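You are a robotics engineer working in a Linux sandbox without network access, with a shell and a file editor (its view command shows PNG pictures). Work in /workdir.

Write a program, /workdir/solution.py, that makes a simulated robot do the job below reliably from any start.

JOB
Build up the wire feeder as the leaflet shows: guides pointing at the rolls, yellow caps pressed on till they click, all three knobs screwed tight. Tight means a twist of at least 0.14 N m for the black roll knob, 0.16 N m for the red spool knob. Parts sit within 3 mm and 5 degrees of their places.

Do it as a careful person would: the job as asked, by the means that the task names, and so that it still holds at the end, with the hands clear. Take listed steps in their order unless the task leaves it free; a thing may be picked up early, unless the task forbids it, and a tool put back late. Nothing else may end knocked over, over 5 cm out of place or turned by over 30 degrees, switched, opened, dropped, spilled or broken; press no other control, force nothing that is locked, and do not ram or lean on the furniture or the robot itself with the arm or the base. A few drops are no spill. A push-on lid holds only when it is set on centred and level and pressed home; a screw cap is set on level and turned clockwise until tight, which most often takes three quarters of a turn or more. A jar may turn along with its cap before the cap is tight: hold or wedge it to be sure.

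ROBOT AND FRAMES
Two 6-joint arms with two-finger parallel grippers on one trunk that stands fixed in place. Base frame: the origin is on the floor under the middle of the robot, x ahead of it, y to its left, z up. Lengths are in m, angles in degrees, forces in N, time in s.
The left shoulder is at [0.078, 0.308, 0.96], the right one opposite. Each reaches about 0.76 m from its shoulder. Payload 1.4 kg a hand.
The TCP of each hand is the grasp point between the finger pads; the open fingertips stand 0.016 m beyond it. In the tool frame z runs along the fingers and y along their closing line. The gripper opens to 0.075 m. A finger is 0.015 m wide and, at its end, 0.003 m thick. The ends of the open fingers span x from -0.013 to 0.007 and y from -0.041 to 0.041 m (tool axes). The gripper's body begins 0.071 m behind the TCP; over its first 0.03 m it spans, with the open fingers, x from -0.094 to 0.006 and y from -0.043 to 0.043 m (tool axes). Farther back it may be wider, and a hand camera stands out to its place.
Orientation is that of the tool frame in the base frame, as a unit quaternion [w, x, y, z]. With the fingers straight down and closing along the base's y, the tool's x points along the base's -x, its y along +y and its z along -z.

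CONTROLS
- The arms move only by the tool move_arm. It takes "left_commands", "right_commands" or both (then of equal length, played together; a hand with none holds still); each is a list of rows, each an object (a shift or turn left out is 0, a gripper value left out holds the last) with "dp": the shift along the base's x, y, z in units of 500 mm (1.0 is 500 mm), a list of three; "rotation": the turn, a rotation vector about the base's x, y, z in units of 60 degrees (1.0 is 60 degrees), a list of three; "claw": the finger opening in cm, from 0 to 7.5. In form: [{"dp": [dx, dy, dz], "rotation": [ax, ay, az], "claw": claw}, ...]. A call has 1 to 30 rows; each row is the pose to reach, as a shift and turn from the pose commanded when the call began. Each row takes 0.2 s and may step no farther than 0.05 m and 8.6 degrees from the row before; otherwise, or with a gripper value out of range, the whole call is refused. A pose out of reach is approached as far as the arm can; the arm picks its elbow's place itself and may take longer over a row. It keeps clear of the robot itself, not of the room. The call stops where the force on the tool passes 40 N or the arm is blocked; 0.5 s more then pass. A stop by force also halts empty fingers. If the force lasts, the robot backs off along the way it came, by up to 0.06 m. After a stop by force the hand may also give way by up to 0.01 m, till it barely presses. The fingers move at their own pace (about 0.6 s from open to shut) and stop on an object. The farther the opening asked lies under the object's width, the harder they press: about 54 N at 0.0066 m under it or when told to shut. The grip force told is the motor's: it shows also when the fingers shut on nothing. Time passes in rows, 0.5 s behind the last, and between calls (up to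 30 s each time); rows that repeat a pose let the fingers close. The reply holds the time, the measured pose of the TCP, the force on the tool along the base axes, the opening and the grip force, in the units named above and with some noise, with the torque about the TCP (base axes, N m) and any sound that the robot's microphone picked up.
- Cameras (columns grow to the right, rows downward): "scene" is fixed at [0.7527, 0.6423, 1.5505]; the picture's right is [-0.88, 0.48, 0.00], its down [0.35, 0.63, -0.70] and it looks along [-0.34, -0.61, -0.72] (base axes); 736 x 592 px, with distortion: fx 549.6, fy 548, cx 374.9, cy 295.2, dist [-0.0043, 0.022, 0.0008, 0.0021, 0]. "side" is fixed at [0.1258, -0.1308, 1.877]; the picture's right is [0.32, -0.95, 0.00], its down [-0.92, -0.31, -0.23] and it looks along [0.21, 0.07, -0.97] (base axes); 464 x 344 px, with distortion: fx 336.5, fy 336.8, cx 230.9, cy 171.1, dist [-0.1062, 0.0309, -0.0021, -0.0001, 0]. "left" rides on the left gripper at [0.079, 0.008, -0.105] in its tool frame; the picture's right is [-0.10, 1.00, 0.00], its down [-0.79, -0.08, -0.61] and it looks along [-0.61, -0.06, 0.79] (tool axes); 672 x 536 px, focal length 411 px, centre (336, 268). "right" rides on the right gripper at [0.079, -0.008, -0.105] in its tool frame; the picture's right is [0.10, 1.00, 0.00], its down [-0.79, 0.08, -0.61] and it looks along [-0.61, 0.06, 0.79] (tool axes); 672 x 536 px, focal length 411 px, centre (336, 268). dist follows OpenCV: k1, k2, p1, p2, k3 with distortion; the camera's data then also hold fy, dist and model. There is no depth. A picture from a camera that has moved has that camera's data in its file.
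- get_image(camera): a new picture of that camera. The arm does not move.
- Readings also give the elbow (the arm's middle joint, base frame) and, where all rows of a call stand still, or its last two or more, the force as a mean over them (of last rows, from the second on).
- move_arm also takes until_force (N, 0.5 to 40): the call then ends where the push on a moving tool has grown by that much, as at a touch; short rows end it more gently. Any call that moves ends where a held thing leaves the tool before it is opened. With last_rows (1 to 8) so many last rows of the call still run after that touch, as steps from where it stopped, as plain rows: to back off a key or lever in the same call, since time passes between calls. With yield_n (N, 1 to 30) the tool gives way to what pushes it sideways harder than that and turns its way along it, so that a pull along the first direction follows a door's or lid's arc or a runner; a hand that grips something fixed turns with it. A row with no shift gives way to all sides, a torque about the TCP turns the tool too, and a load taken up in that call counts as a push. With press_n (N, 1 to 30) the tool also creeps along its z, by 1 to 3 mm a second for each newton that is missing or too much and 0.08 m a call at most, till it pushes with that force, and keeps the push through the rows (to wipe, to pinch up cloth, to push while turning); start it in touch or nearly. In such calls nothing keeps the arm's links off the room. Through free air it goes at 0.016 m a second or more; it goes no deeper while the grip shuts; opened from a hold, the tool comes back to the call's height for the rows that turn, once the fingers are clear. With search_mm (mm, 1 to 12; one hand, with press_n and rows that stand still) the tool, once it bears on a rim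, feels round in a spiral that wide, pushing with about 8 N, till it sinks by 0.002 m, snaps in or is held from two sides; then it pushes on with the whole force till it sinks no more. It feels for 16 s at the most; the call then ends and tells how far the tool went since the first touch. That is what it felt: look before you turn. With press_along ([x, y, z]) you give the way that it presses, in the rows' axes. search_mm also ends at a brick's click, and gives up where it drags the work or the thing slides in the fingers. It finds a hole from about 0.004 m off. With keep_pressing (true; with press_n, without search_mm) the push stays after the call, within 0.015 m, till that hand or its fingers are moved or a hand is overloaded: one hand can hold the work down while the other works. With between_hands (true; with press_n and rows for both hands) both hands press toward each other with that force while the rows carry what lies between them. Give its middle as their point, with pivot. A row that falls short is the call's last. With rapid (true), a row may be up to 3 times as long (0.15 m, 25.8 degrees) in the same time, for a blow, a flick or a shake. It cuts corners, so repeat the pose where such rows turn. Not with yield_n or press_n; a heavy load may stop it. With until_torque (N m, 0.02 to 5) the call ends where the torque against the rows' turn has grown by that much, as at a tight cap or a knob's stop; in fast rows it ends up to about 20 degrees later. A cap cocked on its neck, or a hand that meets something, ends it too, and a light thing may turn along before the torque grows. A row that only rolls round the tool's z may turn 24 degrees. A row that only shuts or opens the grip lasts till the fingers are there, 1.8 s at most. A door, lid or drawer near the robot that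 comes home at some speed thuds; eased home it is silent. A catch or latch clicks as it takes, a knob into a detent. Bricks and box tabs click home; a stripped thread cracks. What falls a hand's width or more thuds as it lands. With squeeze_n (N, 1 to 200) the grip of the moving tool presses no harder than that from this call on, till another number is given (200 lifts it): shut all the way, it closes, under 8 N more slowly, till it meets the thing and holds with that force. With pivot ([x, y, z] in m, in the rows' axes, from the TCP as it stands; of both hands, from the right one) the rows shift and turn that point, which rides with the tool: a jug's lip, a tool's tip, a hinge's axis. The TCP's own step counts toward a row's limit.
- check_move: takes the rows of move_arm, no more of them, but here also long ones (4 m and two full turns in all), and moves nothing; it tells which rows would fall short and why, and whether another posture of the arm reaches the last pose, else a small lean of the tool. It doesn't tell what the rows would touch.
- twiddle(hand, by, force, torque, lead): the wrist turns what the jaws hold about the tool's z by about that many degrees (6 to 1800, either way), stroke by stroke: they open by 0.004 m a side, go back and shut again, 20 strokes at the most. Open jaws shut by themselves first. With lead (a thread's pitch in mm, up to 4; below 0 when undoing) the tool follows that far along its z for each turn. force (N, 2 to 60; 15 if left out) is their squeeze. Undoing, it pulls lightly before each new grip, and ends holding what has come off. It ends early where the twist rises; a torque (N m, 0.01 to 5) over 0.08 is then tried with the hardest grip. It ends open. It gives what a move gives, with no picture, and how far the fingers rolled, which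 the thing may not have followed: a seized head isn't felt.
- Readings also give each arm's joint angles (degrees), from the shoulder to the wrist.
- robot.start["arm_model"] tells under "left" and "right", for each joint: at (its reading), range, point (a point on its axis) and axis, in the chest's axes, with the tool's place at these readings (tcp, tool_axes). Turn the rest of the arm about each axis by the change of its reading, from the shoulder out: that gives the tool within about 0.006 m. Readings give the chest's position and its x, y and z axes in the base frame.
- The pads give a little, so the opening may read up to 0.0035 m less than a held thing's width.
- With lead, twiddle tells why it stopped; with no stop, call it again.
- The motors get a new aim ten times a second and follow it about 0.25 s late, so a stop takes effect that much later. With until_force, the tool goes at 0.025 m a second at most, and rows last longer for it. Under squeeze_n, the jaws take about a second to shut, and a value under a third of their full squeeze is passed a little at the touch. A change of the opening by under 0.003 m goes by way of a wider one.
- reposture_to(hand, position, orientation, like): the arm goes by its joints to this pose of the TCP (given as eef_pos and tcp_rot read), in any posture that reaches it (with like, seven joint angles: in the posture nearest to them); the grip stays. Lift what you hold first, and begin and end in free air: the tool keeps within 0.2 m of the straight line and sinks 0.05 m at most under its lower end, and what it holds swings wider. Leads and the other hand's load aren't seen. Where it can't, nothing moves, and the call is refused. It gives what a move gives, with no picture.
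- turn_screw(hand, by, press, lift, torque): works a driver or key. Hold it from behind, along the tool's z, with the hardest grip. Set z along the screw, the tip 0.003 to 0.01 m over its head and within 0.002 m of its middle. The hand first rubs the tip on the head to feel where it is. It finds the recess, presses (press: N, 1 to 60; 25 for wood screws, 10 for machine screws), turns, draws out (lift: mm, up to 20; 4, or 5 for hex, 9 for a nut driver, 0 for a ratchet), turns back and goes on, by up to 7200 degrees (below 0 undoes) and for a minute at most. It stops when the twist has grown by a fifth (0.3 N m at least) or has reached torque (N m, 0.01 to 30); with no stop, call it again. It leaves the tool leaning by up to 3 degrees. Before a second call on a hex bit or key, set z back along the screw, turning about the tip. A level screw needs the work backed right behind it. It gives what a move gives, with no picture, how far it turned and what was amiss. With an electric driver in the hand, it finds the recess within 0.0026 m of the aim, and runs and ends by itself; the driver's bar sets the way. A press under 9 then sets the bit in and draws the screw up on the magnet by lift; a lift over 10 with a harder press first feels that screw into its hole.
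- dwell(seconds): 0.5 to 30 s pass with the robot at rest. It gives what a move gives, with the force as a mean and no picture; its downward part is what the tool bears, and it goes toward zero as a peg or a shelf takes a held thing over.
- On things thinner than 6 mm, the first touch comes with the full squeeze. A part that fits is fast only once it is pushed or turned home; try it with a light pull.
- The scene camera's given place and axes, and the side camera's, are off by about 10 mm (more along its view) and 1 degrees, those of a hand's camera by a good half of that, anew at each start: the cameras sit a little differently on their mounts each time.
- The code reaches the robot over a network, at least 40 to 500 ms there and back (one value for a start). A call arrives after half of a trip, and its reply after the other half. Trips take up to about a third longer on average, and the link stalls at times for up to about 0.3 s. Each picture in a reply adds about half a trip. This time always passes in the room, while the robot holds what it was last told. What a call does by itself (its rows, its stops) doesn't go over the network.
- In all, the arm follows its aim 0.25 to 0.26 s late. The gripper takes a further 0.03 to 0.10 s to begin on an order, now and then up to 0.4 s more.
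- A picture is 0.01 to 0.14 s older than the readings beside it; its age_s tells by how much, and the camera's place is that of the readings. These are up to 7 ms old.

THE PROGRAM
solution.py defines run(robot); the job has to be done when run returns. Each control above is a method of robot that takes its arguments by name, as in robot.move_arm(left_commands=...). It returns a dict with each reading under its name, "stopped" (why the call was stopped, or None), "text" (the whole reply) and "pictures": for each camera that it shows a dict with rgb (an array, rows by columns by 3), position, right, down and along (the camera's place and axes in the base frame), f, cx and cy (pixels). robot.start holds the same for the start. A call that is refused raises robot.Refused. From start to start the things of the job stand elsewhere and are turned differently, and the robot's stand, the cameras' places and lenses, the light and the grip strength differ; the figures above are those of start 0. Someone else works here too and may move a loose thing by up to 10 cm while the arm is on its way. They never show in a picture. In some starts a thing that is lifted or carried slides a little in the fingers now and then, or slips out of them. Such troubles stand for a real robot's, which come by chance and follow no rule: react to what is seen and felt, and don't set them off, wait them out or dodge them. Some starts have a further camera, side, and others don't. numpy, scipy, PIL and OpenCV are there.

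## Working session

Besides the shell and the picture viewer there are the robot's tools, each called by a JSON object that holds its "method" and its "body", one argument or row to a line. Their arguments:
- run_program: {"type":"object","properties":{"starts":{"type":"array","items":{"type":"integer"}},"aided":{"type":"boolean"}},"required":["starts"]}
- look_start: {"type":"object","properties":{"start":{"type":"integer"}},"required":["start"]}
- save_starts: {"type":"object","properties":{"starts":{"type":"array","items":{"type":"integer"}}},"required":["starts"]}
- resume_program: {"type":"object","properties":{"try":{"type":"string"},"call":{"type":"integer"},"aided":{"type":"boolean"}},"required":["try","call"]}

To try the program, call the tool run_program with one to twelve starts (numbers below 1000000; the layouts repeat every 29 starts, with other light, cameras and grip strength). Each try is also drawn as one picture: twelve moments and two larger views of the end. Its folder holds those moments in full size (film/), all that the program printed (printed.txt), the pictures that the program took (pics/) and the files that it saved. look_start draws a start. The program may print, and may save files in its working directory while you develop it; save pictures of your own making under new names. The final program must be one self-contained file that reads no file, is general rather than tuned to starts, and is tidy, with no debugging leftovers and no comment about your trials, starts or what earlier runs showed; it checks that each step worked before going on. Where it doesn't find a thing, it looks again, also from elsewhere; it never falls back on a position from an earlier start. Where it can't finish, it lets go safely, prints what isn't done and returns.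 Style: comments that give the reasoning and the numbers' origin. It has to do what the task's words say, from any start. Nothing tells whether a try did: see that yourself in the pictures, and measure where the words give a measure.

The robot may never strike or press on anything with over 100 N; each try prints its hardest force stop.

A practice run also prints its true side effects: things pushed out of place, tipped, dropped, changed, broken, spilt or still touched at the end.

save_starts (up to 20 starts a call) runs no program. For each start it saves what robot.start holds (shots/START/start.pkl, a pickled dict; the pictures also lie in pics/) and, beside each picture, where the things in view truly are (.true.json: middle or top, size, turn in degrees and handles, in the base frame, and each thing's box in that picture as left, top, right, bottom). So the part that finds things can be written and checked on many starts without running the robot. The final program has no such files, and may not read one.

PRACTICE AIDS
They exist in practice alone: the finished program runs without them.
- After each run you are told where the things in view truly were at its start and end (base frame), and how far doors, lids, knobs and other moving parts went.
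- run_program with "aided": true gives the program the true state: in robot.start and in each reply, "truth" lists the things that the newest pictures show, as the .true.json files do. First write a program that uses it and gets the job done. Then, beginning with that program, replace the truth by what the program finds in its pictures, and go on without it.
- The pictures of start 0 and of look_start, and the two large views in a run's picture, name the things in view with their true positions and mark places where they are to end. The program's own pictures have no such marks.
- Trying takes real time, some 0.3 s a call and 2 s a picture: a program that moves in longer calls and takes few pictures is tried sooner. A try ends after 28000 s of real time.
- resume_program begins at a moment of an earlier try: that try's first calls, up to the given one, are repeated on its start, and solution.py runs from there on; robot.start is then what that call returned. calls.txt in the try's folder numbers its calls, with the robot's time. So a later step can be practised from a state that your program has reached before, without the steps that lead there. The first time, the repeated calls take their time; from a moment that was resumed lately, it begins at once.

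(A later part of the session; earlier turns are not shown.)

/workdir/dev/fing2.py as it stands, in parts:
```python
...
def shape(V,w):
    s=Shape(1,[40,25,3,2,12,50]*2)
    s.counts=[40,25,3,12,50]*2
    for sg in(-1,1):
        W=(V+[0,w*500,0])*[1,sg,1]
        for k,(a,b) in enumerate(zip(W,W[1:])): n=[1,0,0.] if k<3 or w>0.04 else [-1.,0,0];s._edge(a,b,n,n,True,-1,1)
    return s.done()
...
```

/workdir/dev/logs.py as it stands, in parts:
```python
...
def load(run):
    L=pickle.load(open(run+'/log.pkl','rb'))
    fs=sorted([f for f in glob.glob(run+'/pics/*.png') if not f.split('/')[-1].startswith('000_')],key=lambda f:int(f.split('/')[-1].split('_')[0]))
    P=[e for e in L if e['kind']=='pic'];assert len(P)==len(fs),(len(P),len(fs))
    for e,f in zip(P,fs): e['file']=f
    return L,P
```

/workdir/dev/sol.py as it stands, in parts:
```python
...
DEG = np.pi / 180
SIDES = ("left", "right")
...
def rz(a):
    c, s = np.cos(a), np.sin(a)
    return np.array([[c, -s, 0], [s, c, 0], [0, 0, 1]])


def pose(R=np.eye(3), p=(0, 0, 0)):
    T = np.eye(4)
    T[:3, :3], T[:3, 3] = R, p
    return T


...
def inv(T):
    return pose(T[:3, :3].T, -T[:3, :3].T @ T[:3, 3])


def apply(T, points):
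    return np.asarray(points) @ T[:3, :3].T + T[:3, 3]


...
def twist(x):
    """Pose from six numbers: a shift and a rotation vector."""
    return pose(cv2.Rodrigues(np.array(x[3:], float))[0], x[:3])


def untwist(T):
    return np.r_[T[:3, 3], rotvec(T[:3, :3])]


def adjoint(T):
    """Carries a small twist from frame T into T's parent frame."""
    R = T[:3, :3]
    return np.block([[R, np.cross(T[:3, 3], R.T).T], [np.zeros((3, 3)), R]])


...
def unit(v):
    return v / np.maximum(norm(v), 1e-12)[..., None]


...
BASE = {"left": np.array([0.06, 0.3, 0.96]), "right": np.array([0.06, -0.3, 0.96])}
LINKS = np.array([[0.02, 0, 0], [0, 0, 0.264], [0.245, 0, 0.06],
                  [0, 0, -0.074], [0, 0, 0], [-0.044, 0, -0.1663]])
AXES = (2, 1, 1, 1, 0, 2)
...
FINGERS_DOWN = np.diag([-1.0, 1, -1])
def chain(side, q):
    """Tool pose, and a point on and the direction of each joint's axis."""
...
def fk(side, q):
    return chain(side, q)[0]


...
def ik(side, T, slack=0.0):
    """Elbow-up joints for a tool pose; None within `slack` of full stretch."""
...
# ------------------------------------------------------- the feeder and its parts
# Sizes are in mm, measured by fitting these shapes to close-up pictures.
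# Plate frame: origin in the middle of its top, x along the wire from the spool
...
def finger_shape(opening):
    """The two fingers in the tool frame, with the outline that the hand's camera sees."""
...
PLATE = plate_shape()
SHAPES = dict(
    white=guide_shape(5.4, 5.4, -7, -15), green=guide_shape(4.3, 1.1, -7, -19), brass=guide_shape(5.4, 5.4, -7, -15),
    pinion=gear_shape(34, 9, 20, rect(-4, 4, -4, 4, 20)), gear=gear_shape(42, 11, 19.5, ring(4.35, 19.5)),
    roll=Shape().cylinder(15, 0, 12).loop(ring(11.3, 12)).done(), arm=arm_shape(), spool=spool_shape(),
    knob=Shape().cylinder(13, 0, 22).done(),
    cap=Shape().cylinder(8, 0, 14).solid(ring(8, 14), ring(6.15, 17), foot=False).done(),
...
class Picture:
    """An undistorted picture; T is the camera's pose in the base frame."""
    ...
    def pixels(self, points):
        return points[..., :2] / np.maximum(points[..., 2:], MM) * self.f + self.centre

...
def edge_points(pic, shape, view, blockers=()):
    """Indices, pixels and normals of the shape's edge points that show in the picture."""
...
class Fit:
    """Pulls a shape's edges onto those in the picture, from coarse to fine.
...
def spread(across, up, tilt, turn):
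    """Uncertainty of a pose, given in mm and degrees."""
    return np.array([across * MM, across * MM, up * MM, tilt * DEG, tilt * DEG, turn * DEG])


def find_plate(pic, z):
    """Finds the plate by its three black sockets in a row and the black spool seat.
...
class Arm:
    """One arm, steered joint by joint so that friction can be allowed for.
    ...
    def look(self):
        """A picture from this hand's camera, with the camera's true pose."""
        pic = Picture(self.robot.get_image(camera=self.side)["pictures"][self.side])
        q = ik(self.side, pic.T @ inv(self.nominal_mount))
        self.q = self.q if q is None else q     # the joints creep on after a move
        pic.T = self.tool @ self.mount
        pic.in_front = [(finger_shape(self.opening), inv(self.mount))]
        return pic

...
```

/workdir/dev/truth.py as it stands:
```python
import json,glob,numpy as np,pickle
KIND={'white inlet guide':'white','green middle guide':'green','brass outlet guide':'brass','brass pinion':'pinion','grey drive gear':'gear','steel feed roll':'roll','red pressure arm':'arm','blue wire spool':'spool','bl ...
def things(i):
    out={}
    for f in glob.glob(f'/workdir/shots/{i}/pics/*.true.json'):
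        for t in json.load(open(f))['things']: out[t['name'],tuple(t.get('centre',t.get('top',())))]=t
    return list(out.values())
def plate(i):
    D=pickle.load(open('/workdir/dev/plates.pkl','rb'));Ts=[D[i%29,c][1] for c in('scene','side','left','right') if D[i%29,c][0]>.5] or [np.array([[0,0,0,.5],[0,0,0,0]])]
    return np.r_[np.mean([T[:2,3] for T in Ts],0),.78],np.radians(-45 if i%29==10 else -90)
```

```bash
cd /workdir; head -c 7500 runs/012_start0/printed.txt; tail -1 runs/012_start0/printed.txt
```

```text
left fingers 0.94
right fingers 0.97
seen 6
seen 6
[511.62 -52.52 775.21 -90.02]
[[-0.91  1.2  -0.63 -2.59  2.02 -1.6 ]
 [-0.14 -0.13 -0.02 -0.03 -0.06 -0.11]
 [-0.02 -0.03  0.01 -0.12 -0.07  0.05]
 [-0.93  0.4   0.6  -3.08  1.39  4.56]
 [-0.22  0.01  0.05 -0.07 -0.06 -0.14]
 [-0.02 -0.01  0.01  0.18 -0.    0.  ]]
brass seen 0.67 [ 364.2  -277.25  731.51] -69 [0.357, -0.275]
 plan pitch 0 [ -2.3   22.09  28.59 -48.76  -1.32 -70.  ] [ 20.66  48.7  -26.76 -19.69  -1.34  65.69]
   hover [ 1.69 -0.34  1.53 -0.01  0.37  0.73]
   hover [-1.29  0.79 -0.46 -0.13 -0.1   0.17]
  again 0.71 [ 3.08  0.21 -2.64  0.09 -0.07  2.03]
   grasp [ 2.6   0.2  -1.31 -0.04  0.13 -0.14]
   grasp [ 0.8   1.36 -0.77 -0.18 -0.13 -0.23]
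   grasp [ 1.03  2.33 -0.97 -0.23  0.26  0.29]
  shut 0.0132 53.7 0.65 [ 1.14 -0.01 -1.52 -0.36 -0.84  0.95]
  held 0.66 [-0.08 -0.06  0.14 -0.25 -0.13 -0.79] plate 0.94 371 [-1.99 -2.24 -1.59  0.12  0.03  0.1 ] true-est [-11.43   2.31  10.49] tilt 0
  held 0.65 [-0.03 -0.1   0.11 -0.04 -0.08  0.03] plate 0.92 360 [ 1.02 -0.16 -0.13  0.08  0.07  0.09] true-est [-12.     2.72   9.86] tilt 0
   align [-2.46  0.47 -1.96  0.05 -0.78 -0.08]
   align [ 1.08  2.64 -0.53 -0.58  0.09  0.55]
   align [ 0.13 -0.94 -0.66  0.2   0.02 -0.13]
   align [-0.1   0.6  -0.21 -0.15 -0.25  0.37]
   pre [-0.69  0.27 10.22  0.14 -0.25 -0.38] F [-5.3, -1.7, -0.9] lead [-0.19  0.98 -0.71  0.78  0.8  -0.89]
None | .0001, 1.0]]
   pressed [ 1.79  1.85 -3.47 -1.58 -0.43 -1.45] F [-2.8, 0.9, 7.7] lead [-0.36  1.13 -4.2   5.77  1.2   0.21]
  held 0.67 [ 0.03  0.25  0.12 -0.07 -0.23 -0.01] plate 0.83 311 [ 0.36  1.16 -0.18 -0.08  0.06 -0.17] true-est [-11.15   2.59   9.82] tilt 1
   pressed [ 0.15  2.08 -3.02 -1.5  -0.59 -1.23] F [-2.8, 0.9, 7.7] lead [-0.42  1.07 -4.04  5.61  1.2   0.22]
{'name': 'brass outlet guide', 'centre': [0.486, -0.181, 0.799], 'size': [0.034, 0.014, 0.032], 'yaw': -90.0, 'tilt': 13, 'foot_top_z': [0.782, 0.817]} [ 500.42 -185.52  775.21]
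pinion seen 0.69 [ 393.23 -488.25  741.5 ] 127 [0.393, -0.484]
 plan pitch 0 [-27.93  41.91  -4.09 -35.71  -1.22   1.27] [ 26.6   57.01 -39.69 -15.23  -1.22  -0.25]
   hover [ 2.26 -0.52  0.93 -0.33 -0.22 -0.05]
   hover [ 3.47 -1.14  0.57  0.17  0.76  0.38]
  again 0.63 [-0.94  1.1   1.33  0.01  0.05 -0.03]
   grasp [ 1.27  0.66  1.3  -0.3   0.21 -0.32]
   grasp [ 2.    0.77 -0.33 -0.1   0.43  0.39]
   grasp [-0.2  -0.88  0.86  0.12  0.01 -0.41]
  shut 0.0183 54.4 0.71 [-0.83  0.65  0.27 -0.13  0.17 -1.78]
  held 0.64 [-0.26 -0.11 -0.43  0.21  0.14  2.28] plate 0.91 505 [-2.06  0.22 -1.04  0.28 -0.16  0.08] true-est [-6.9   6.44 -3.3 ] tilt 1
  held 0.66 [-0.17 -0.32 -0.19 -0.21 -0.12 -1.24] plate 0.94 509 [ 0.63  0.    0.85 -0.04  0.07  0.15] true-est [-6.74  6.16 -2.24] tilt 1
   align [-0.8   2.18 -6.64 -0.13 -0.26  0.99]
   align [-0.7   0.22 -5.35 -0.05 -0.24  0.09]
   align [-1.16  1.27 -4.95  0.03 -0.34  0.06]
   align [-0.95  1.2  -5.26 -0.23 -0.36 -0.32]
   pre [ 0.31  1.71 23.66 -0.38  0.19  0.32] F [4.8, 3.7, 7.0] lead [-0.32  1.7   1.43 -1.42  0.82  0.92]
None | .0001, 1.0]]
   pressed [ 3.5   3.52 21.77 -2.31  4.53  1.09] F [5.9, 3.2, 10.7] lead [-0.43  7.3  -8.96  7.88  0.92  0.33]
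  held 0.42 [ 0.36  0.23 -0.11  0.27 -0.23  1.32] plate 0.93 531 [-0.24 -0.54 -1.36  0.01 -0.09 -0.04] true-est [-8.67  5.61 -0.8 ] tilt 11
   pressed [ 3.33  3.25 22.63 -1.98  4.35  2.56] F [5.9, 3.2, 10.7] lead [-0.49  7.2  -8.87  7.82  0.94  0.29]
{'name': 'brass pinion', 'centre': [0.462, -0.086, 0.8], 'size': [0.036, 0.036, 0.02], 'yaw': 84.0, 'tilt': 31, 'foot_top_z': [0.781, 0.818]} [ 467.1  -107.5   775.21]
gear seen 0.28 [ 368.89 -142.73  736.16] 11 [0.367, -0.137]
 plan pitch 0 [ 27.73  35.46   8.57 -41.94  -1.22  -5.47] [ 21.96  57.77 -41.12 -14.54  -1.22   4.39]
   hover [ 0.9   2.22  2.54 -0.56  0.15 -0.21]
   hover [-0.74 -0.25 -2.56 -0.07  0.16 -0.53]
  again 0.23 [ 1.44 -0.56 -0.56  0.01 -0.04 -0.11]
   grasp [-0.17  3.08 -1.52 -0.44 -0.01 -0.25]
   grasp [ 1.11  1.32 -0.12 -0.29 -0.   -0.42]
   grasp [ 1.47  1.38 -1.71 -0.16  0.32 -0.24]
  shut 0.0204 53.8 0.26 [ 1.38 -0.56 -1.79  0.18 -0.13 -0.13]
  held 0.27 [-0.14  0.32  0.02  0.09  0.24  1.2 ] plate 0.85 514 [-2.45  0.31 -1.6   0.21 -0.18  0.22] true-est [-5.24  7.11  3.28] tilt 1
  held 0.27 [-0.   -0.02  0.06  0.08  0.1  -0.5 ] plate 0.86 515 [ 0.55  0.38  1.   -0.05  0.03  0.02] true-est [-5.2   7.24  4.16] tilt 0
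   align [-0.62  4.41 -0.67 -0.42 -0.05  0.01]
   align [-0.73  3.35 -0.64 -0.34 -0.49 -0.41]
   align [-2.14  2.52 -7.8  -0.06 -0.38 -0.29]
   align [ 3.42  3.05  0.14 -0.2   0.59 -0.51]
   pre [-4.78  0.93 32.82  0.05  0.62  0.51] F [1.8, 1.8, 5.0] lead [-0.39  1.45  0.31 -0.84 -0.8   0.85]
None | 1.0]]
   pressed [-4.61  1.2  32.49 -0.26  0.9   1.  ] F [0.0, 1.6, 6.8] lead [-0.54  0.88  1.26 -1.51 -0.53  0.54]
  held 0.28 [-0.07 -0.18  0.12  0.08  0.16 -0.27] plate 0.87 483 [-0.04 -0.68 -1.16 -0.01 -0.09 -0.06] true-est [-5.5   6.66  4.  ] tilt 1
   pressed [-4.55  0.78 33.79 -0.14  1.05  0.91] F [0.0, 1.6, 6.8] lead [-0.59  0.84  1.33 -1.62 -0.56  0.48]
{'name': 'grey drive gear', 'centre': [0.497, -0.124, 0.796], 'size': [0.044, 0.044, 0.02], 'yaw': 78.0, 'tilt': 135, 'foot_top_z': [0.77, 0.822]} [ 484.88 -143.51  775.21]
roll seen 0.8 [ 516.16 -355.59  732.81] 3 [0.51, -0.349]
 plan pitch 0 [ -5.21  62.52 -38.79 -21.61  -1.22   4.55] [ 21.96  57.76 -41.21 -14.44  -1.22   4.39]
   hover [ 2.44 -1.77  4.39 -0.46  0.58  0.05]
   hover [ 2.06 -2.45  3.24 -0.14  0.41  0.48]
  again 0.75 [ 1.91  0.32 -1.26 -0.02  0.02  0.17]
   grasp [-9.21 -3.59 -6.04  0.02 -1.74  0.09]
   grasp [-6.04 -2.87 -5.11  0.31 -1.26  0.53]
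   grasp [ 3.85 -0.19 -1.84 -0.22  0.93 -0.13]
  shut 0.0282 53.9 0.76 [ 5.38 -0.07 -1.83 -0.38 -1.48 -0.18]
  held 0.76 [ 0.05 -0.04 -0.18 -0.2   0.03  0.02] plate 0.82 422 [-2.07  0.23 -1.52  0.12 -0.16  0.18] true-est [-11.81   2.74   6.87] tilt 2
  held 0.80 [-0.02 -0.04  0.01 -0.    0.03 -0.14] plate 0.80 449 [ 0.24 -0.36  0.99  0.18  0.1   0.09] true-est [-11.92   2.76   7.07] tilt 1
   align [1.77 4.36 1.79 0.   0.84 0.12]
   align [ 1.54  3.37  2.86 -0.14  0.67 -0.72]
   align [ 1.64  2.71  3.62  0.07  0.52 -0.13]
   align [ 4.29  3.97 -0.61 -0.46  1.31 -0.54]
   pre [-6.21  1.21 15.15  0.47  1.31  0.54] F [-1.8, 0.7, -2.4] lead [-0.39 -1.59 -1.25  0.95  0.72  0.94]
None | 1.0]]
   pressed [-1.57  2.56 -9.01  0.27 -0.44  0.81] F [-0.9, -0.8, 7.8] lead [-0.35 -1.97 -5.77  7.61  0.64  0.64]
  held 0.71 [ 0.12  0.06 -0.2   0.    0.27 -0.25] plate 0.77 405 [ 1.12 -0.6  -1.21 -0.08  0.04 -0.1 ] true-est [-11.42   2.68   6.97] tilt 0
   pressed [-2.48  1.86 -8.18  0.32 -0.03  0.79] F [-0.9, -0.8, 7.8] lead [-0.41 -2.04 -5.69  7.51  0.69  0.59]
{'name': 'steel feed roll', 'centre': [0.47, -0.139, 0.788], 'size': [0.03, 0.03, 0.012], 'yaw': 136.0, 'tilt': 0, 'foot_top_z': [0.782, 0.794]} [ 484.88 -143.51  783.21]
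knob seen 0.83 [ 526.48 -569.26  730.66] 15 [0.519, -0.56]
 plan pitch 15 [-29.11  67.53 -49.9  -30.55  -1.24  -4.67] [ 21.02  38.63 -11.48 -39.82   1.33   5.  ]
   hover [ 4.38 -2.22  3.41 -0.12  0.86  0.51]
   hover [-7.41 -3.2  -2.31 -0.   -1.24 -0.23]
  again 0.76 [ 0.99 -1.34  1.49 -0.17  0.17  0.47]
   grasp [-0.88 -1.8   0.63 -0.16 -0.28  0.76]
   grasp [-1.28 -2.27 -1.09 -0.01  0.01 -0.12]
   grasp [-1.52 -2.09 -2.43  0.18 -0.17  0.58]
  shut 0.0249 54.0 0.73 [-1.26  1.03 -3.04  0.12  0.6   0.04]
  held 0.70 [0.01 0.26 0.02 0.11 0.17 0.13] plate 0.84 532 [-1.71  0.04 -0.91  0.06 -0.23 -0.02] true-est [-12.97   1.34   8.1calls 179 real 516 cpu 6
```

View /workdir/runs/012_start0/film.png

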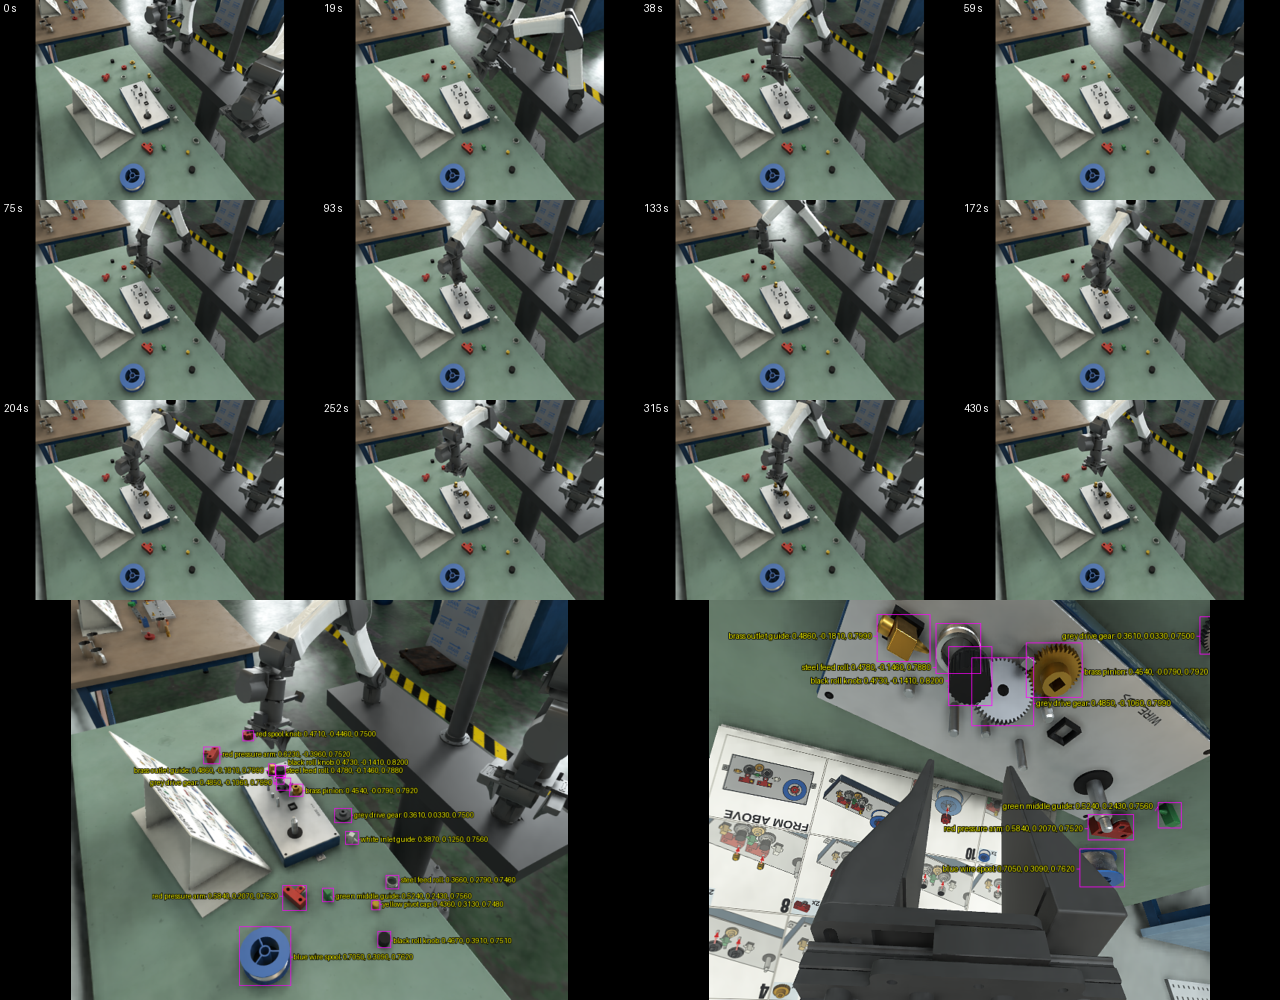

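```bash
cd /workdir/dev; cat > rl.py <<'E'
import pickle,glob,cv2,numpy as np,os
from sol import *
np.set_printoptions(precision=2,suppress=True,linewidth=220)
U=np.array([1e3]*3+[1/DEG]*3)
def rdir(n,start='*'): return glob.glob(f'/workdir/runs/{int(n):03d}_start{start}')[0]
def load(n,start='*'):
    d=rdir(n,start);L=pickle.load(open(d+'/log.pkl','rb'))
    fs=sorted([f for f in glob.glob(d+'/pics/*.png') if not f.split('/')[-1].startswith('000_')],key=lambda f:int(f.split('/')[-1].split('_')[0]))
    P=[]
    for i,e in enumerate(L):
        if e['kind']=='get_image':
            e['file']=fs[len(P)];P.append(e);e['i']=i
            if L[i+1].get('tag')=='look': e.update({k:v for k,v in L[i+1].items() if k not in('kind','tag')})
            e['notes']=[]
            for x in L[i+2:]:
                if x['kind']!='note':break
                e['notes'].append(x)
    return L,P
def getpic(e):
    d=dict(list(e['o']['pictures'].values())[0]);d['rgb']=cv2.imread(e['file'])[:,:,::-1];p=Picture(d);p.T0=p.T
    if 'T' in e: p.T=e['T'];p.in_front=[(finger_shape(e['opening']),inv(e['mount']))]
    return p
def draw(pic,items,box=None,z=2,gamma=0.75):
    x0,y0,x1,y1=box or (0,0,pic.rgb.shape[1],pic.rgb.shape[0])
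    im=cv2.warpAffine((255*(pic.rgb[:,:,::-1]/255.)**gamma).astype(np.uint8),np.array([[z,0,-x0*z],[0,z,-y0*z]],float),(int((x1-x0)*z),int((y1-y0)*z)),flags=cv2.INTER_CUBIC)
    for sh,T in items:
        for p in (edge_points(pic,sh,T)[1]-[x0,y0])*z: cv2.circle(im,tuple(np.round(p).astype(int).tolist()),1 if z>2.5 else 0,(255,0,255),-1)
    return im
def crop(pic,sh,T,size=300,pad=6,items=None,text=None):
    uv=pic.pixels(apply(T,np.vstack([s[2] for s in sh.solids])));c=(uv.max(0)+uv.min(0))/2;r=np.ptp(uv,axis=0).max()/2+pad
    im=cv2.resize(draw(pic,[(sh,T)] if items is None else items,(c[0]-r,c[1]-r,c[0]+r,c[1]+r),size/(2*r)),(size,size))
    if text: cv2.putText(im,text,(3,14),0,.45,(0,255,255),1)
    return im
E
cat > kfit2.py <<'E'
from rl import *;import logs,sol
from truth import *
from scipy.optimize import least_squares
if not os.path.exists('k2.pkl'):
    L,P=load(12);M={e['side']:e['mount'] for e in P};O=[];X=[]
    for e in P:
        pic=getpic(e);held=[n for n in e['notes'] if n['tag']=='held']
        if held: pic.in_front.append((SHAPES[held[0]['part']],inv(e['mount'])@held[0]['H']))
        f=Fit(pic,PLATE,inv(pic.T)@e['plate'],spread(5,5,1,1),(6,3,1.5,.8))
        if f.score<.7:f=find_plate(pic,.78)
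        if f and f.score>.7:
            f=Fit(pic,PLATE,f.view,spread(5,5,2,2),(2,1.2,.8,.7));O.append((e['side'],e['q'],e['cmd'],f.view,f.information))
    L,P=logs.load('../runs/006_start0')
    class R:start=pickle.load(open('../shots/0/start.pkl','rb'))
    A={s:Arm(R,s,None) for s in SIDES};th=json.load(open('../shots/0/pics/000_scene.true.json'))['things']
    for k,e in enumerate(P):
        pic=getpic(e);s=e['side'];q=ik(s,pic.T@inv(A[s].nominal_mount));pic.in_front=[(finger_shape(e['last'][s+'_gripper_width']),inv(M[s]))]
        if k<42:
            f=find_plate(pic,.78)
            if f and f.score>.7:
                f=Fit(pic,PLATE,f.view,spread(5,5,2,2),(2,1.2,.8,.7));O.append((s,q,e['qc'],f.view,f.information))
            else: print('miss',k)
    D=pickle.load(open('parts1.pkl','rb'))
    for key,(par,Vs) in D.items():
        ks=[k for k in range(32) if key in th[k//2]['name'] or key=='white' and 'outlet' in th[k//2]['name']]
        if key in('white','arm','pinion','gear'):continue
        for k,V in zip(ks,Vs):
            e=P[42+k];s=e['side'];q=ik(s,getpic(e).T@inv(A[s].nominal_mount));X.append((s,q,e['qc'],unit(apply(V,[0,0,par.get('H',32)/2e3])),th[k//2]['centre']))
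    pickle.dump((O,X,M),open('k2.pkl','wb'))
O,X,M=pickle.load(open('k2.pkl','rb'));print(len(O),len(X))
def grav(s,q):
    T,Pj,A=chain(s,q);cm=[(Pj[1]+Pj[2])/2,(Pj[2]+Pj[3])/2,(Pj[3]+Pj[4])/2,Pj[4],apply(T,[-.04,0,-.1])];m=[1.3,1,.45,.4,.8]
    return np.array([sum(np.cross(cm[k]-Pj[j],[0,0,-9.81*m[k]])@A[j] for k in range(max(j-1,0),5)) for j in range(6)])
G={id(o[1]):grav(o[0],o[1]) for o in O+X}
W=[]
for s,q,c,V,H in O:
    A=adjoint(M[s]@V);W.append(np.linalg.cholesky(np.linalg.inv(A@np.linalg.inv(H)@A.T+np.diag(spread(.3,.3,.08,.08)**2))).T)
for mode in ('','x','xs','xc','xcs','xcsl','xcsf'):
    def model(x,s,q,c):
        y=x[6:48] if s=='left' else x[48:90];l0=LINKS.copy()
        qq=q+y[:6]+y[6:12]*np.tanh((c-q)/(.3*DEG))+y[18:24]*G[id(q)]*('c' in mode)
        if 'l' in mode: LINKS[:]+=y[24:42].reshape(6,3)
        T=fk(s,qq);LINKS[:]=l0
        return T@twist(y[12:18])
    def res(x):
        r=[]
        for (s,q,c,V,H),w in zip(O,W):
            V=V.copy();V[:3,3]*=1+x[4]*('s' in mode)
            r.append(w@untwist(inv(model(x,s,q,c))@pose(rz(x[3]),x[:3])@inv(M[s]@V)))
        r2=[]
        for s,q,c,d,p in X:
            v=apply(inv(model(x,s,q,c)@M[s]),p);r2.append((v-d*(v@d))[:2]/.6e-3)
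        res.r2=np.array(r2)*.6
        pr=np.r_[[.05]*6,[.003]*6,spread(.4,1.2,.15,.15)*(10 if 'f' in mode else 1),[.02]*6,[.003]*18]
        return np.r_[np.ravel(r),np.ravel(r2)*('x' in mode),x[6:]/np.r_[pr,pr]]
    s=least_squares(res,np.r_[.5,-.05,.78,-1.57,np.zeros(86)],max_nfev=8,x_scale='jac');x=s.x;r=s.fun[:6*len(O)].reshape(-1,6);res(x)
    print(mode,round(s.cost),r.std(0),np.sqrt((res.r2**2).mean(0)),'plate',x[:4]*U[:4],'scale',x[4]*100);y=x[6:].reshape(2,7,6)
    print(' off',y[:,0].ravel()/DEG,'\n back',y[:,1].ravel()/DEG,'\n tool',(y[:,2]*U).ravel())
    if 'c' in mode: print(' comp',y[:,3].ravel()/DEG)
    if 'l' in mode: print(y[:,4:].reshape(2,-1)*1e3)
E
time python kfit2.py
```

```text
miss 1
miss 2
miss 3
miss 4
miss 8
miss 11
miss 12
miss 14
miss 16
miss 19
miss 23
miss 24
miss 25
miss 33
miss 37
miss 38
miss 39
62 18
 609 [1.9  2.27 2.07 1.1  1.54 1.58] [6.89 4.78] plate [508.29 -52.79 780.25 -90.23] scale -8898813.500597933
 off [-1.14  0.72 -0.73 -2.07  2.02 -1.59 -0.62 -0.1   0.94 -2.95  1.24  3.98] 
 back [-0.15 -0.1  -0.04 -0.06 -0.08 -0.13 -0.16 -0.02 -0.02 -0.07 -0.11 -0.09] 
 tool [ 0.   -0.51 -1.45 -0.11 -0.03  0.06  0.2  -0.1  -3.52  0.15 -0.06 -0.  ]
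x 1186 [2.46 2.54 2.25 1.5  1.93 1.69] [3.58 1.11] plate [505.62 -49.75 775.9  -90.02] scale 25517927.0491469
 off [-1.08 -0.22  1.36 -2.95  1.99 -1.42 -0.17 -0.16  1.77 -3.6   1.21  3.76] 
 back [-0.1   0.02  0.05 -0.01 -0.09 -0.18 -0.16 -0.01  0.   -0.06 -0.12 -0.11] 
 tool [-0.04 -0.27 -0.13 -0.17 -0.12  0.03  0.18 -0.25 -2.34  0.15 -0.14  0.02]
xs 1124 [2.28 2.19 2.39 1.43 1.85 1.68] [3.63 1.13] plate [506.22 -49.28 775.32 -90.03] scale 0.6555580363761284
 off [-1.   -0.27  1.42 -2.97  1.97 -1.51 -0.19 -0.1   1.72 -3.63  1.21  3.78] 
 back [-0.1   0.01  0.04 -0.01 -0.11 -0.18 -0.17 -0.02  0.   -0.06 -0.11 -0.11] 
 tool [ 0.61 -0.25 -1.22 -0.16 -0.12  0.03  0.68 -0.36 -3.23  0.15 -0.12  0.03]
xc 941 [2.16 2.06 2.09 1.61 1.82 1.68] [2.89 1.16] plate [504.86 -50.71 777.18 -90.06] scale 21149487.54975927
 off [-1.18 -0.99  1.37 -2.46  2.07 -1.38 -0.23 -1.66  1.43 -3.42  1.2   3.79] 
 back [-0.08 -0.14 -0.03 -0.12 -0.05 -0.17 -0.16 -0.02 -0.01 -0.07 -0.12 -0.1 ] 
 tool [ 0.05 -0.38 -2.58 -0.1  -0.06  0.05 -0.02 -0.28 -0.53  0.14 -0.1   0.02]
 comp [-0.    0.1  -0.03 -1.38  0.84  0.89 -0.    0.08  0.13  0.07  0.37  1.08]
xcs 890 [2.12 1.83 2.1  1.58 1.77 1.67] [2.84 1.02] plate [505.38 -50.15 776.98 -90.11] scale 0.6811366931327784
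 off [-1.1  -1.24  1.39 -2.44  2.04 -1.5  -0.24 -1.67  2.   -3.36  1.19  3.76] 
 back [-0.09 -0.14 -0.03 -0.12 -0.07 -0.17 -0.17 -0.03  0.   -0.07 -0.12 -0.1 ] 
 tool [ 0.72 -0.36 -3.55 -0.08 -0.05  0.04  0.56 -0.39 -1.4   0.13 -0.1   0.03]
 comp [-0.    0.11 -0.01 -1.38  0.94  0.81  0.    0.08 -0.    0.25  0.36  1.14]
xcsl 582 [1.82 1.77 1.5  1.08 1.31 1.57] [2.07 1.05] plate [503.92 -50.53 777.58 -90.37] scale 0.24816055919618216
 off [-0.79  1.18  0.24 -2.55  1.88 -2.1  -0.72 -1.46  1.65 -2.98  1.11  3.92] 
 back [-0.12 -0.06 -0.03 -0.13 -0.08 -0.15 -0.17 -0.03  0.   -0.07 -0.11 -0.1 ] 
 tool [ 0.   -0.01 -0.34 -0.08 -0.02  0.01 -0.   -0.01 -0.29  0.06 -0.08 -0.01]
 comp [-0.   -0.   -0.09 -0.87  0.54  0.58  0.    0.1  -0.1   0.73 -0.32  0.82]
[[-1.44  0.06  3.43  0.22  0.06 -2.5   0.37  0.06 -0.63 -1.61  0.06  0.91 -1.61 -3.42  2.14 -0.01 -0.51  2.14]
 [-0.72  0.13  1.21 -0.74  0.13 -4.06  0.14  0.13 -1.15  0.37  0.13 -2.07  0.37  4.59  1.82  0.11 -0.69  1.82]]
xcsf 877 [2.13 1.82 2.1  1.57 1.78 1.68] [2.81 1.03] plate [505.44 -50.15 777.26 -90.12] scale 0.7565073731506172
 off [-1.08 -0.79  1.3  -2.49  2.02 -1.22 -0.25 -1.63  2.06 -3.33  1.19  3.  ] 
 back [-0.08 -0.15 -0.04 -0.12 -0.07 -0.17 -0.17 -0.03  0.   -0.07 -0.12 -0.1 ] 
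 tool [ 0.97 -0.14 -5.73 -0.1  -0.09  0.35  0.64 -1.   -1.84  0.13 -0.11 -0.72]
 comp [-0.    0.09 -0.02 -1.57  0.49  0.8  -0.    0.08 -0.02  0.25  0.27  1.17]
real	0m41.007s
user	0m43.752s
sys	0m0.281s
```

```bash
cd /workdir/dev; cat > kfit3.py <<'E'
from rl import *
import sys
O,X,M=pickle.load(open('k2.pkl','rb'))
side='right';O=[o for o in O if o[0]==side];X=[o for o in X if o[0]==side];print(len(O),len(X))
def grav(s,q):
    T,Pj,A=chain(s,q);cm=[(Pj[1]+Pj[2])/2,(Pj[2]+Pj[3])/2,(Pj[3]+Pj[4])/2,Pj[4],apply(T,[-.04,0,-.1])];m=[1.3,1,.45,.4,.8]
    return np.array([sum(np.cross(cm[k]-Pj[j],[0,0,-9.81*m[k]])@A[j] for k in range(max(j-1,0),5)) for j in range(6)])
G={id(o[1]):grav(o[0],o[1]) for o in O+X}
T=dict(P=[1,1,1,1],o=[.05]*6,b=[.003]*6,t=spread(.4,1.2,.15,.15),s=[.02],c=[.02]*6,l=[.003]*18,r=[.01]*18,g=[.03]*6,f=spread(4,4,1,1),B=[.01]*6,h=[.01]*12,F=[.02],z=[.01]*3)
def go(mode):
    keys=[k for k in T if k in 'Pobt'+mode];ix={};n=0
    for k in keys: ix[k]=slice(n,n+len(T[k]));n+=len(T[k])
    pr=np.concatenate([T[k] for k in keys])
    if 'p' in mode: pr[:4]=[.0005,.0005,.0005,.002]
    def res(x):
        v={k:x[ix[k]] if k in ix else np.zeros(len(T[k])) for k in T}
        Rs=[twist(np.r_[0,0,0,a])[:3,:3] for a in v['r'].reshape(6,3)];Ls=LINKS+v['l'].reshape(6,3);E=twist(v['t']+v['f'])
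        def model(s,q,c):
            qq=q+v['o']+v['b']*np.tanh((c-q)/(.3*DEG))+v['c']*G[id(q)]+v['g']*q+v['B']*np.tanh(G[id(q)]/.03)+v['h'][:6]*np.sin(2*q)+v['h'][6:]*np.cos(2*q)
            R,p=np.eye(3),BASE[s]+v['z']
            for a,ax,l,Rr in zip(qq,AXES,Ls,Rs): R=R@Rr@(rx,ry,rz)[ax](a);p=p+R@l
            return pose(R@FINGERS_DOWN,p)@E
        r=[];raw=[];Pl=pose(rz(v['P'][3]-np.pi/2),v['P'][:3]+[.4997,-.05,.782])
        for (s,q,c,V,H),w in zip(O,W):
            V=V.copy();V[:3,3]*=1+v['s'][0];V[2,3]*=1+v['F'][0];raw.append(untwist(inv(model(s,q,c))@Pl@inv(M[s]@V)));r.append(w@raw[-1])
        r2=[]
        for s,q,c,d,p in X:
            u=apply(inv(model(s,q,c)@M[s]),p);r2.append((u-d*(u@d))[:2]/.6e-3)
        res.r2=np.array(r2)*.6;res.v=v;res.raw=np.array(raw)*U
        return np.r_[np.ravel(r),np.ravel(r2)*('x' in mode),x/pr]
    x=np.zeros(n)
    for it in range(3):
        r=res(x);J=np.array([(res(x+np.eye(n)[k]*1e-6)-r)/1e-6 for k in range(n)]).T;x=x-np.linalg.lstsq(J,r,rcond=None)[0]
    r=res(x);print(mode,round(r@r),res.raw.std(0),np.sqrt((res.r2**2).mean(0)),{k:(res.v[k]*1e3).round(1).tolist() for k in keys if k not in 'bt'})
    return res
W=[]
for s,q,c,V,H in O:
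    A=adjoint(M[s]@V);W.append(np.linalg.cholesky(np.linalg.inv(A@np.linalg.inv(H)@A.T+np.diag(spread(.3,.3,.08,.08)**2))).T)
for m in sys.argv[1:]: r=go(m)
for o,x in zip(O,r.raw): print((o[1]/DEG).round(),((o[2]-o[1])/DEG).round(1),x)
print(r.r2.T)
E
time python kfit3.py xp xps xpc xpl xpr xpg xpf xpB xph xpF xpz
```

```text
48 8
xp 1829 [1.48 0.81 1.48 0.22 0.28 0.28] [3.78 1.49] {'P': [5.1, -0.4, -3.6, 2.3], 'o': [-4.0, -6.0, 29.9, -58.2, 21.6, 68.9]}
xps 1795 [1.41 0.81 1.48 0.21 0.28 0.28] [3.92 1.48] {'P': [5.5, 0.0, -4.0, 2.1], 'o': [-3.9, -5.2, 29.1, -58.6, 21.6, 68.7], 's': [3.8]}
xpc 1381 [1.41 0.87 1.46 0.29 0.28 0.27] [2.49 1.27] {'P': [3.0, -1.4, -2.0, 3.2], 'o': [-4.4, -46.6, 30.4, -55.5, 21.6, 70.3], 'c': [-0.0, 2.1, 2.5, -0.2, 9.3, 22.2]}
xpl 884 [1.26 0.88 1.42 0.21 0.24 0.27] [1.2  0.94] {'P': [1.7, -2.2, -0.9, -2.7], 'o': [-10.0, 6.2, 6.2, -50.1, 20.3, 69.5], 'l': [-5.0, -0.3, -0.2, -0.0, -0.3, -2.3, -1.0, -0.3, -1.1, 0.1, -0.3, 2.8, 0.1, 4.1, 2.1, 0.4, -0.5, 2.1]}
xpr 1143 [1.2  0.8  1.54 0.23 0.22 0.22] [2.59 1.24] {'P': [3.9, -1.8, -3.2, 0.8], 'o': [-7.6, 17.4, 13.1, 15.4, 29.8, 70.0], 'r': [-0.9, -12.2, -0.3, -5.5, 0.7, 0.2, -0.9, 0.5, 1.7, -0.7, 0.6, -0.5, 1.2, -73.2, -4.9, 1.2, -0.5, 2.8]}
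xpg 1147 [1.2  0.68 1.43 0.27 0.27 0.24] [1.21 1.18] {'P': [0.9, -0.3, -0.7, 6.8], 'o': [-3.6, -33.9, 46.0, -62.7, 21.4, 70.2], 'g': [7.7, 2.6, -15.0, -14.6, -3.5, -1.4]}
xpf 1819 [1.49 0.81 1.48 0.22 0.28 0.28] [3.78 1.5 ] {'P': [5.1, -0.4, -3.5, 2.4], 'o': [-4.0, -5.7, 29.7, -58.2, 21.7, 61.6], 'f': [0.3, -0.5, -3.1, 2.6, -2.7, -7.1]}
xpB 1816 [1.48 0.79 1.48 0.22 0.28 0.27] [3.83 1.48] {'P': [5.2, -0.3, -3.8, 2.6], 'o': [-3.9, -5.6, 28.2, -57.8, 21.6, 69.0], 'B': [-0.0, -0.2, 1.1, 0.4, 0.1, 3.9]}
xph 1102 [1.22 0.64 1.43 0.27 0.27 0.22] [1.12 1.24] {'P': [0.9, -0.0, -0.6, 6.9], 'o': [-4.0, -30.4, 46.5, -51.1, 27.2, 69.8], 'h': [4.9, -0.4, -9.2, 1.1, -3.2, -2.4, 1.0, -1.6, -0.9, -8.3, -6.1, -1.1]}
xpF 1799 [1.41 0.79 1.41 0.21 0.28 0.28] [3.89 1.41] {'P': [5.3, -0.3, -3.3, 2.1], 'o': [-4.0, -5.8, 28.6, -57.3, 21.6, 68.9], 'F': [6.4]}
xpz 1119 [1.29 0.66 1.48 0.21 0.25 0.27] [0.39 0.43] {'P': [0.2, 1.4, -0.2, 1.7], 'o': [-6.0, -2.0, 15.7, -50.4, 21.8, 70.2], 'z': [-7.0, 2.0, 1.1]}
[ 38.  15.  11. -47. -10. -75.] [-0.   0.8  0.7 -1.6 -0.7 -1.1] [ 0.11 -0.71  0.83  0.16 -0.06 -0.21]
[ 18.  35.  -8. -42.  14. -64.] [-0.2  1.3 -1.2  0.9  0.9  0.9] [-0.68 -0.94 -0.51 -0.05 -0.12 -0.05]
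[  9.  54. -36. -20.  31. -57.] [-0.2  1.5 -1.1  0.7  1.4  0.6] [ 1.29  0.2  -0.53 -0.25 -0.06 -0.16]
[ 28.  38. -14. -38.  -0.  -1.] [-0.  -2.2  1.4 -1.2 -0.5  1.2] [ 0.35 -1.09  0.78  0.21  0.11  0.02]
[ 45.  53. -34. -21. -31.  57.] [ 0.2  1.2 -0.7  0.4 -1.2  1. ] [ 0.76  0.85  2.91 -0.28  0.47 -0.04]
[ 17.  15.  10. -48.  10.  76.] [-0.4 -1.2  0.8 -1.   1.1  0.8] [-1.58 -0.56 -0.8  -0.01  0.12 -0.18]
[  6.  20.  26. -44.  -1.  -5.] [ 0.   0.8  0.8 -1.  -0.7 -0.9] [-4.24  1.5   4.23 -0.35 -1.18  0.31]
[ -2.  25.  30. -53.  -1. -70.] [ 0.1 -1.1 -0.8  0.6 -0.7  0.9] [ 0.16  1.89 -2.63  1.19  0.83  0.52]
[ 21.  51. -26. -21.  -2.  65.] [-0.2  0.9  0.8 -1.  -1.   0.7] [-0.74  0.06  0.23  0.04  0.02  0.06]
[ 21.  51. -24. -24.  -1.  66.] [-0.   1.1  0.8 -0.8  0.4  1. ] [ 0.32 -0.12  0.12  0.08  0.04  0.17]
[ 21.  51. -20. -29.  -2.  64.] [-0.4  1.1 -4.   5.6  1.2  0.2] [ 0.11  0.35 -0.62  0.05  0.06 -0.1 ]
[ 21.  50. -37.  -9.  -2.  64.] [ 0.3 -1.2 -0.6  1.  -0.6  0.9] [-1.17 -0.76  0.6   0.2   0.02  0.12]
[ 27.  58. -39. -17.  -1.   2.] [-0.2  1.   0.9 -0.8  0.5  0.5] [ 0.08  0.03  0.91  0.13 -0.07  0.02]
[ 27.  57. -37. -19.  -1.  -1.] [-0.5 -1.2  1.4 -1.4 -0.7 -1.1] [ 0.47 -0.23  1.09  0.15  0.04  0.07]
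[ 27.  52. -26. -28.  -1.   2.] [-0.5  7.2 -8.9  7.8  0.9  0.3] [-0.56 -0.53 -0.38  0.15 -0.17  0.08]
[ 27.  56. -52.  -3.  -1.   1.] [-0.1  1.6 -1.3  1.3 -0.4 -1.1] [ 0.54  0.14  0.59  0.14 -0.18  0.08]
[ 22.  59. -43. -13.  -1.   4.] [ 0.   0.3  1.7 -1.2  0.6 -0.9] [ 0.01 -0.35  0.35  0.07 -0.14  0.13]
[ 22.  57. -38. -17.  -1.   4.] [-0.5 -1.6  1.4 -0.9 -1.  -1. ] [ 0.18  0.1   0.74  0.07 -0.04  0.08]
[ 22.  57. -38. -16.  -2.   5.] [-0.6  0.8  1.3 -1.6 -0.6  0.5] [ 0.38 -0.45  0.2   0.05 -0.11  0.09]
[ 22.  58. -52.  -3.  -2.   5.] [-0.2 -0.5 -1.   0.9  0.4 -0.7] [-0.08  0.15  0.71 -0.04 -0.13  0.2 ]
[ -6.  53. -26. -25.  -1.  -5.] [ 0.5  1.4  0.2 -0.4 -0.8 -0.9] [ 6.12 -1.04 -7.09  0.22  0.16  1.39]
[ -5.  64. -37. -25.  -1.   4.] [ 0.3 -2.1  0.3 -0.6 -0.7 -1. ] [ 2.75 -0.51 -2.93  0.2  -0.26  0.62]
[ 22.  59. -40. -15.  -1.   5.] [-0.5  1.5 -0.1 -0.7 -0.8  0.8] [ 0.07 -0.18  0.24  0.05 -0.16  0.11]
[ 22.  59. -38. -17.  -1.   4.] [-0.5 -1.7  0.3 -1.   0.9 -0.7] [ 0.4  -0.32  0.85  0.13 -0.01  0.11]
[ 22.  59. -33. -23.  -0.   6.] [-0.4 -2.  -5.7  7.5  0.7  0.6] [ 1.02 -1.1  -0.8   0.07 -0.07  0.08]
[ 22.  54. -46.  -5.  -0.   6.] [-0.  -0.4 -0.5  1.4 -0.5 -0.8] [-1.18 -0.46  0.72  0.12 -0.46  0.21]
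[ 22.  40. -10. -43.   2.   5.] [-0.5  1.1  0.3 -0.7 -0.7  0.8] [-0.47 -0.4  -0.12  0.1  -0.12 -0.1 ]
[ 22.  40.  -9. -45.   2.   4.] [-0.5 -2.3  1.1 -1.   0.5 -0.8] [ 0.21  0.03  0.49  0.12 -0.01 -0.11]
[ 20.  40.  -5. -49.   3.   7.] [ 0.  -1.9 -1.8  2.8  0.1 -0.1] [ 0.14  1.2  -0.75  0.06 -0.12 -0.18]
[ 17.  40.  -4. -49.   2. -29.] [ 3.2 -1.7 -2.8  3.4  1.4 35.8] [ 0.92  1.25 -0.62 -0.03 -0.05 -0.27]
[ 20.  35. -16. -34.   3.   3.] [ 0.2  1.1 -0.9  1.  -0.8  1.8] [ 0.21  0.3  -0.19  0.07 -0.1   0.39]
[ 22.  25. -10. -31.   0. -46.] [ 0.2  0.8 -0.2 -1.4 -0.7 -0.9] [ 0.49 -0.5  -0.24 -0.05 -0.17 -0.12]
[ 21.  27.  -2. -43.  -0. -21.] [-0.4 -1.8  0.9 -0.9  0.4 -1. ] [ 0.22  0.42  0.11  0.07 -0.12 -0.2 ]
[ 20.  36. -16. -36.  -0. -34.] [-0.4  1.1 -1.3  0.9  0.7 -0.9] [ 0.63 -0.19 -0.25  0.03 -0.1  -0.16]
[ 19.  15.   8. -48.   0. -51.] [-0.5 -1.   0.8 -0.8  0.8 -1. ] [ 0.43  0.17 -0.76 -0.16 -0.11 -0.25]
[ 19.  37. -15. -32.   0. -58.] [ 0.5  1.4 -1.4  0.9  0.  -0.9] [ 0.15 -0.79 -0.28 -0.05 -0.14 -0.02]
[ 16.  36.  -4. -48.   1. -56.] [-0.3 -1.6  0.8 -1.1  0.8  0.9] [ 0.01 -0.49 -0.18  0.02 -0.03 -0.11]
[ 23.  30.  -4. -46.  -1.  -1.] [-0.6 -2.1  1.5 -1.5  0.6 -0.8] [ 0.08  0.36  0.22  0.1   0.04 -0.21]
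[ 32.   6.  19. -51.  -4.  84.] [-0.5 -1.4  1.  -1.1 -1.   0.9] [-1.7  -0.65 -0.46  0.03  0.13 -0.29]
[ 15.  37. -14. -36.   2. -49.] [ 0.2  0.4 -0.5  0.6 -0.9  0.9] [-0.11 -0.8  -0.5  -0.07 -0.01  0.04]
[ 24.  42. -37. -19.   0. -15.] [ 0.3  1.2 -0.7  0.7 -0.9  0.8] [ 1.11  0.34 -0.03  0.09  0.01 -0.05]
[ 28.  36.  -6. -42.  -1.  77.] [ 0.3  1.3 -0.9 -1.1 -0.8  1.1] [ 0.13  0.16  0.28 -0.06  0.15 -0.01]
[ 29.  42. -24. -23.  -1.  70.] [ 0.2  1.1 -0.7  0.4  0.3 -1.1] [ 0.23  0.67  0.63 -0.1   0.12  0.1 ]
[ 25.  42. -23. -33.  -1.   8.] [-0.3 -1.1  1.  -1.1 -0.3 -1.1] [ 0.08  0.29  0.46  0.16  0.11 -0.21]
[ 29.  29.   7. -55.  -2.  80.] [ 0.2  1.  -1.  -0.9 -0.7  1. ] [ 0.58 -0.18  0.19 -0.09  0.2  -0.08]
[ 20.  47. -48.  -9.  -1. -12.] [-0.4  0.8  0.2 -0.   0.7 -1. ] [ 0.78  0.66 -0.1   0.01 -0.15 -0.1 ]
[ 17.  49. -45. -11.  -0. -41.] [-0.4  1.2  1.  -1.   0.8 -0.9] [ 0.46 -0.07 -0.4  -0.14 -0.16 -0.03]
[ 30.  33. -21. -17.  -0.  89.] [ 0.2 -1.8  0.8 -0.6 -0.7  1.2] [-0.72  0.3   0.95 -0.11  0.12  0.1 ]
[[-0.05  0.23 -0.21  0.71  0.35 -0.61  0.31 -0.14]
 [-0.63  0.38 -0.41  0.39  0.28 -0.08 -0.56  0.42]]
real	0m6.976s
user	0m9.057s
sys	0m0.070s
```

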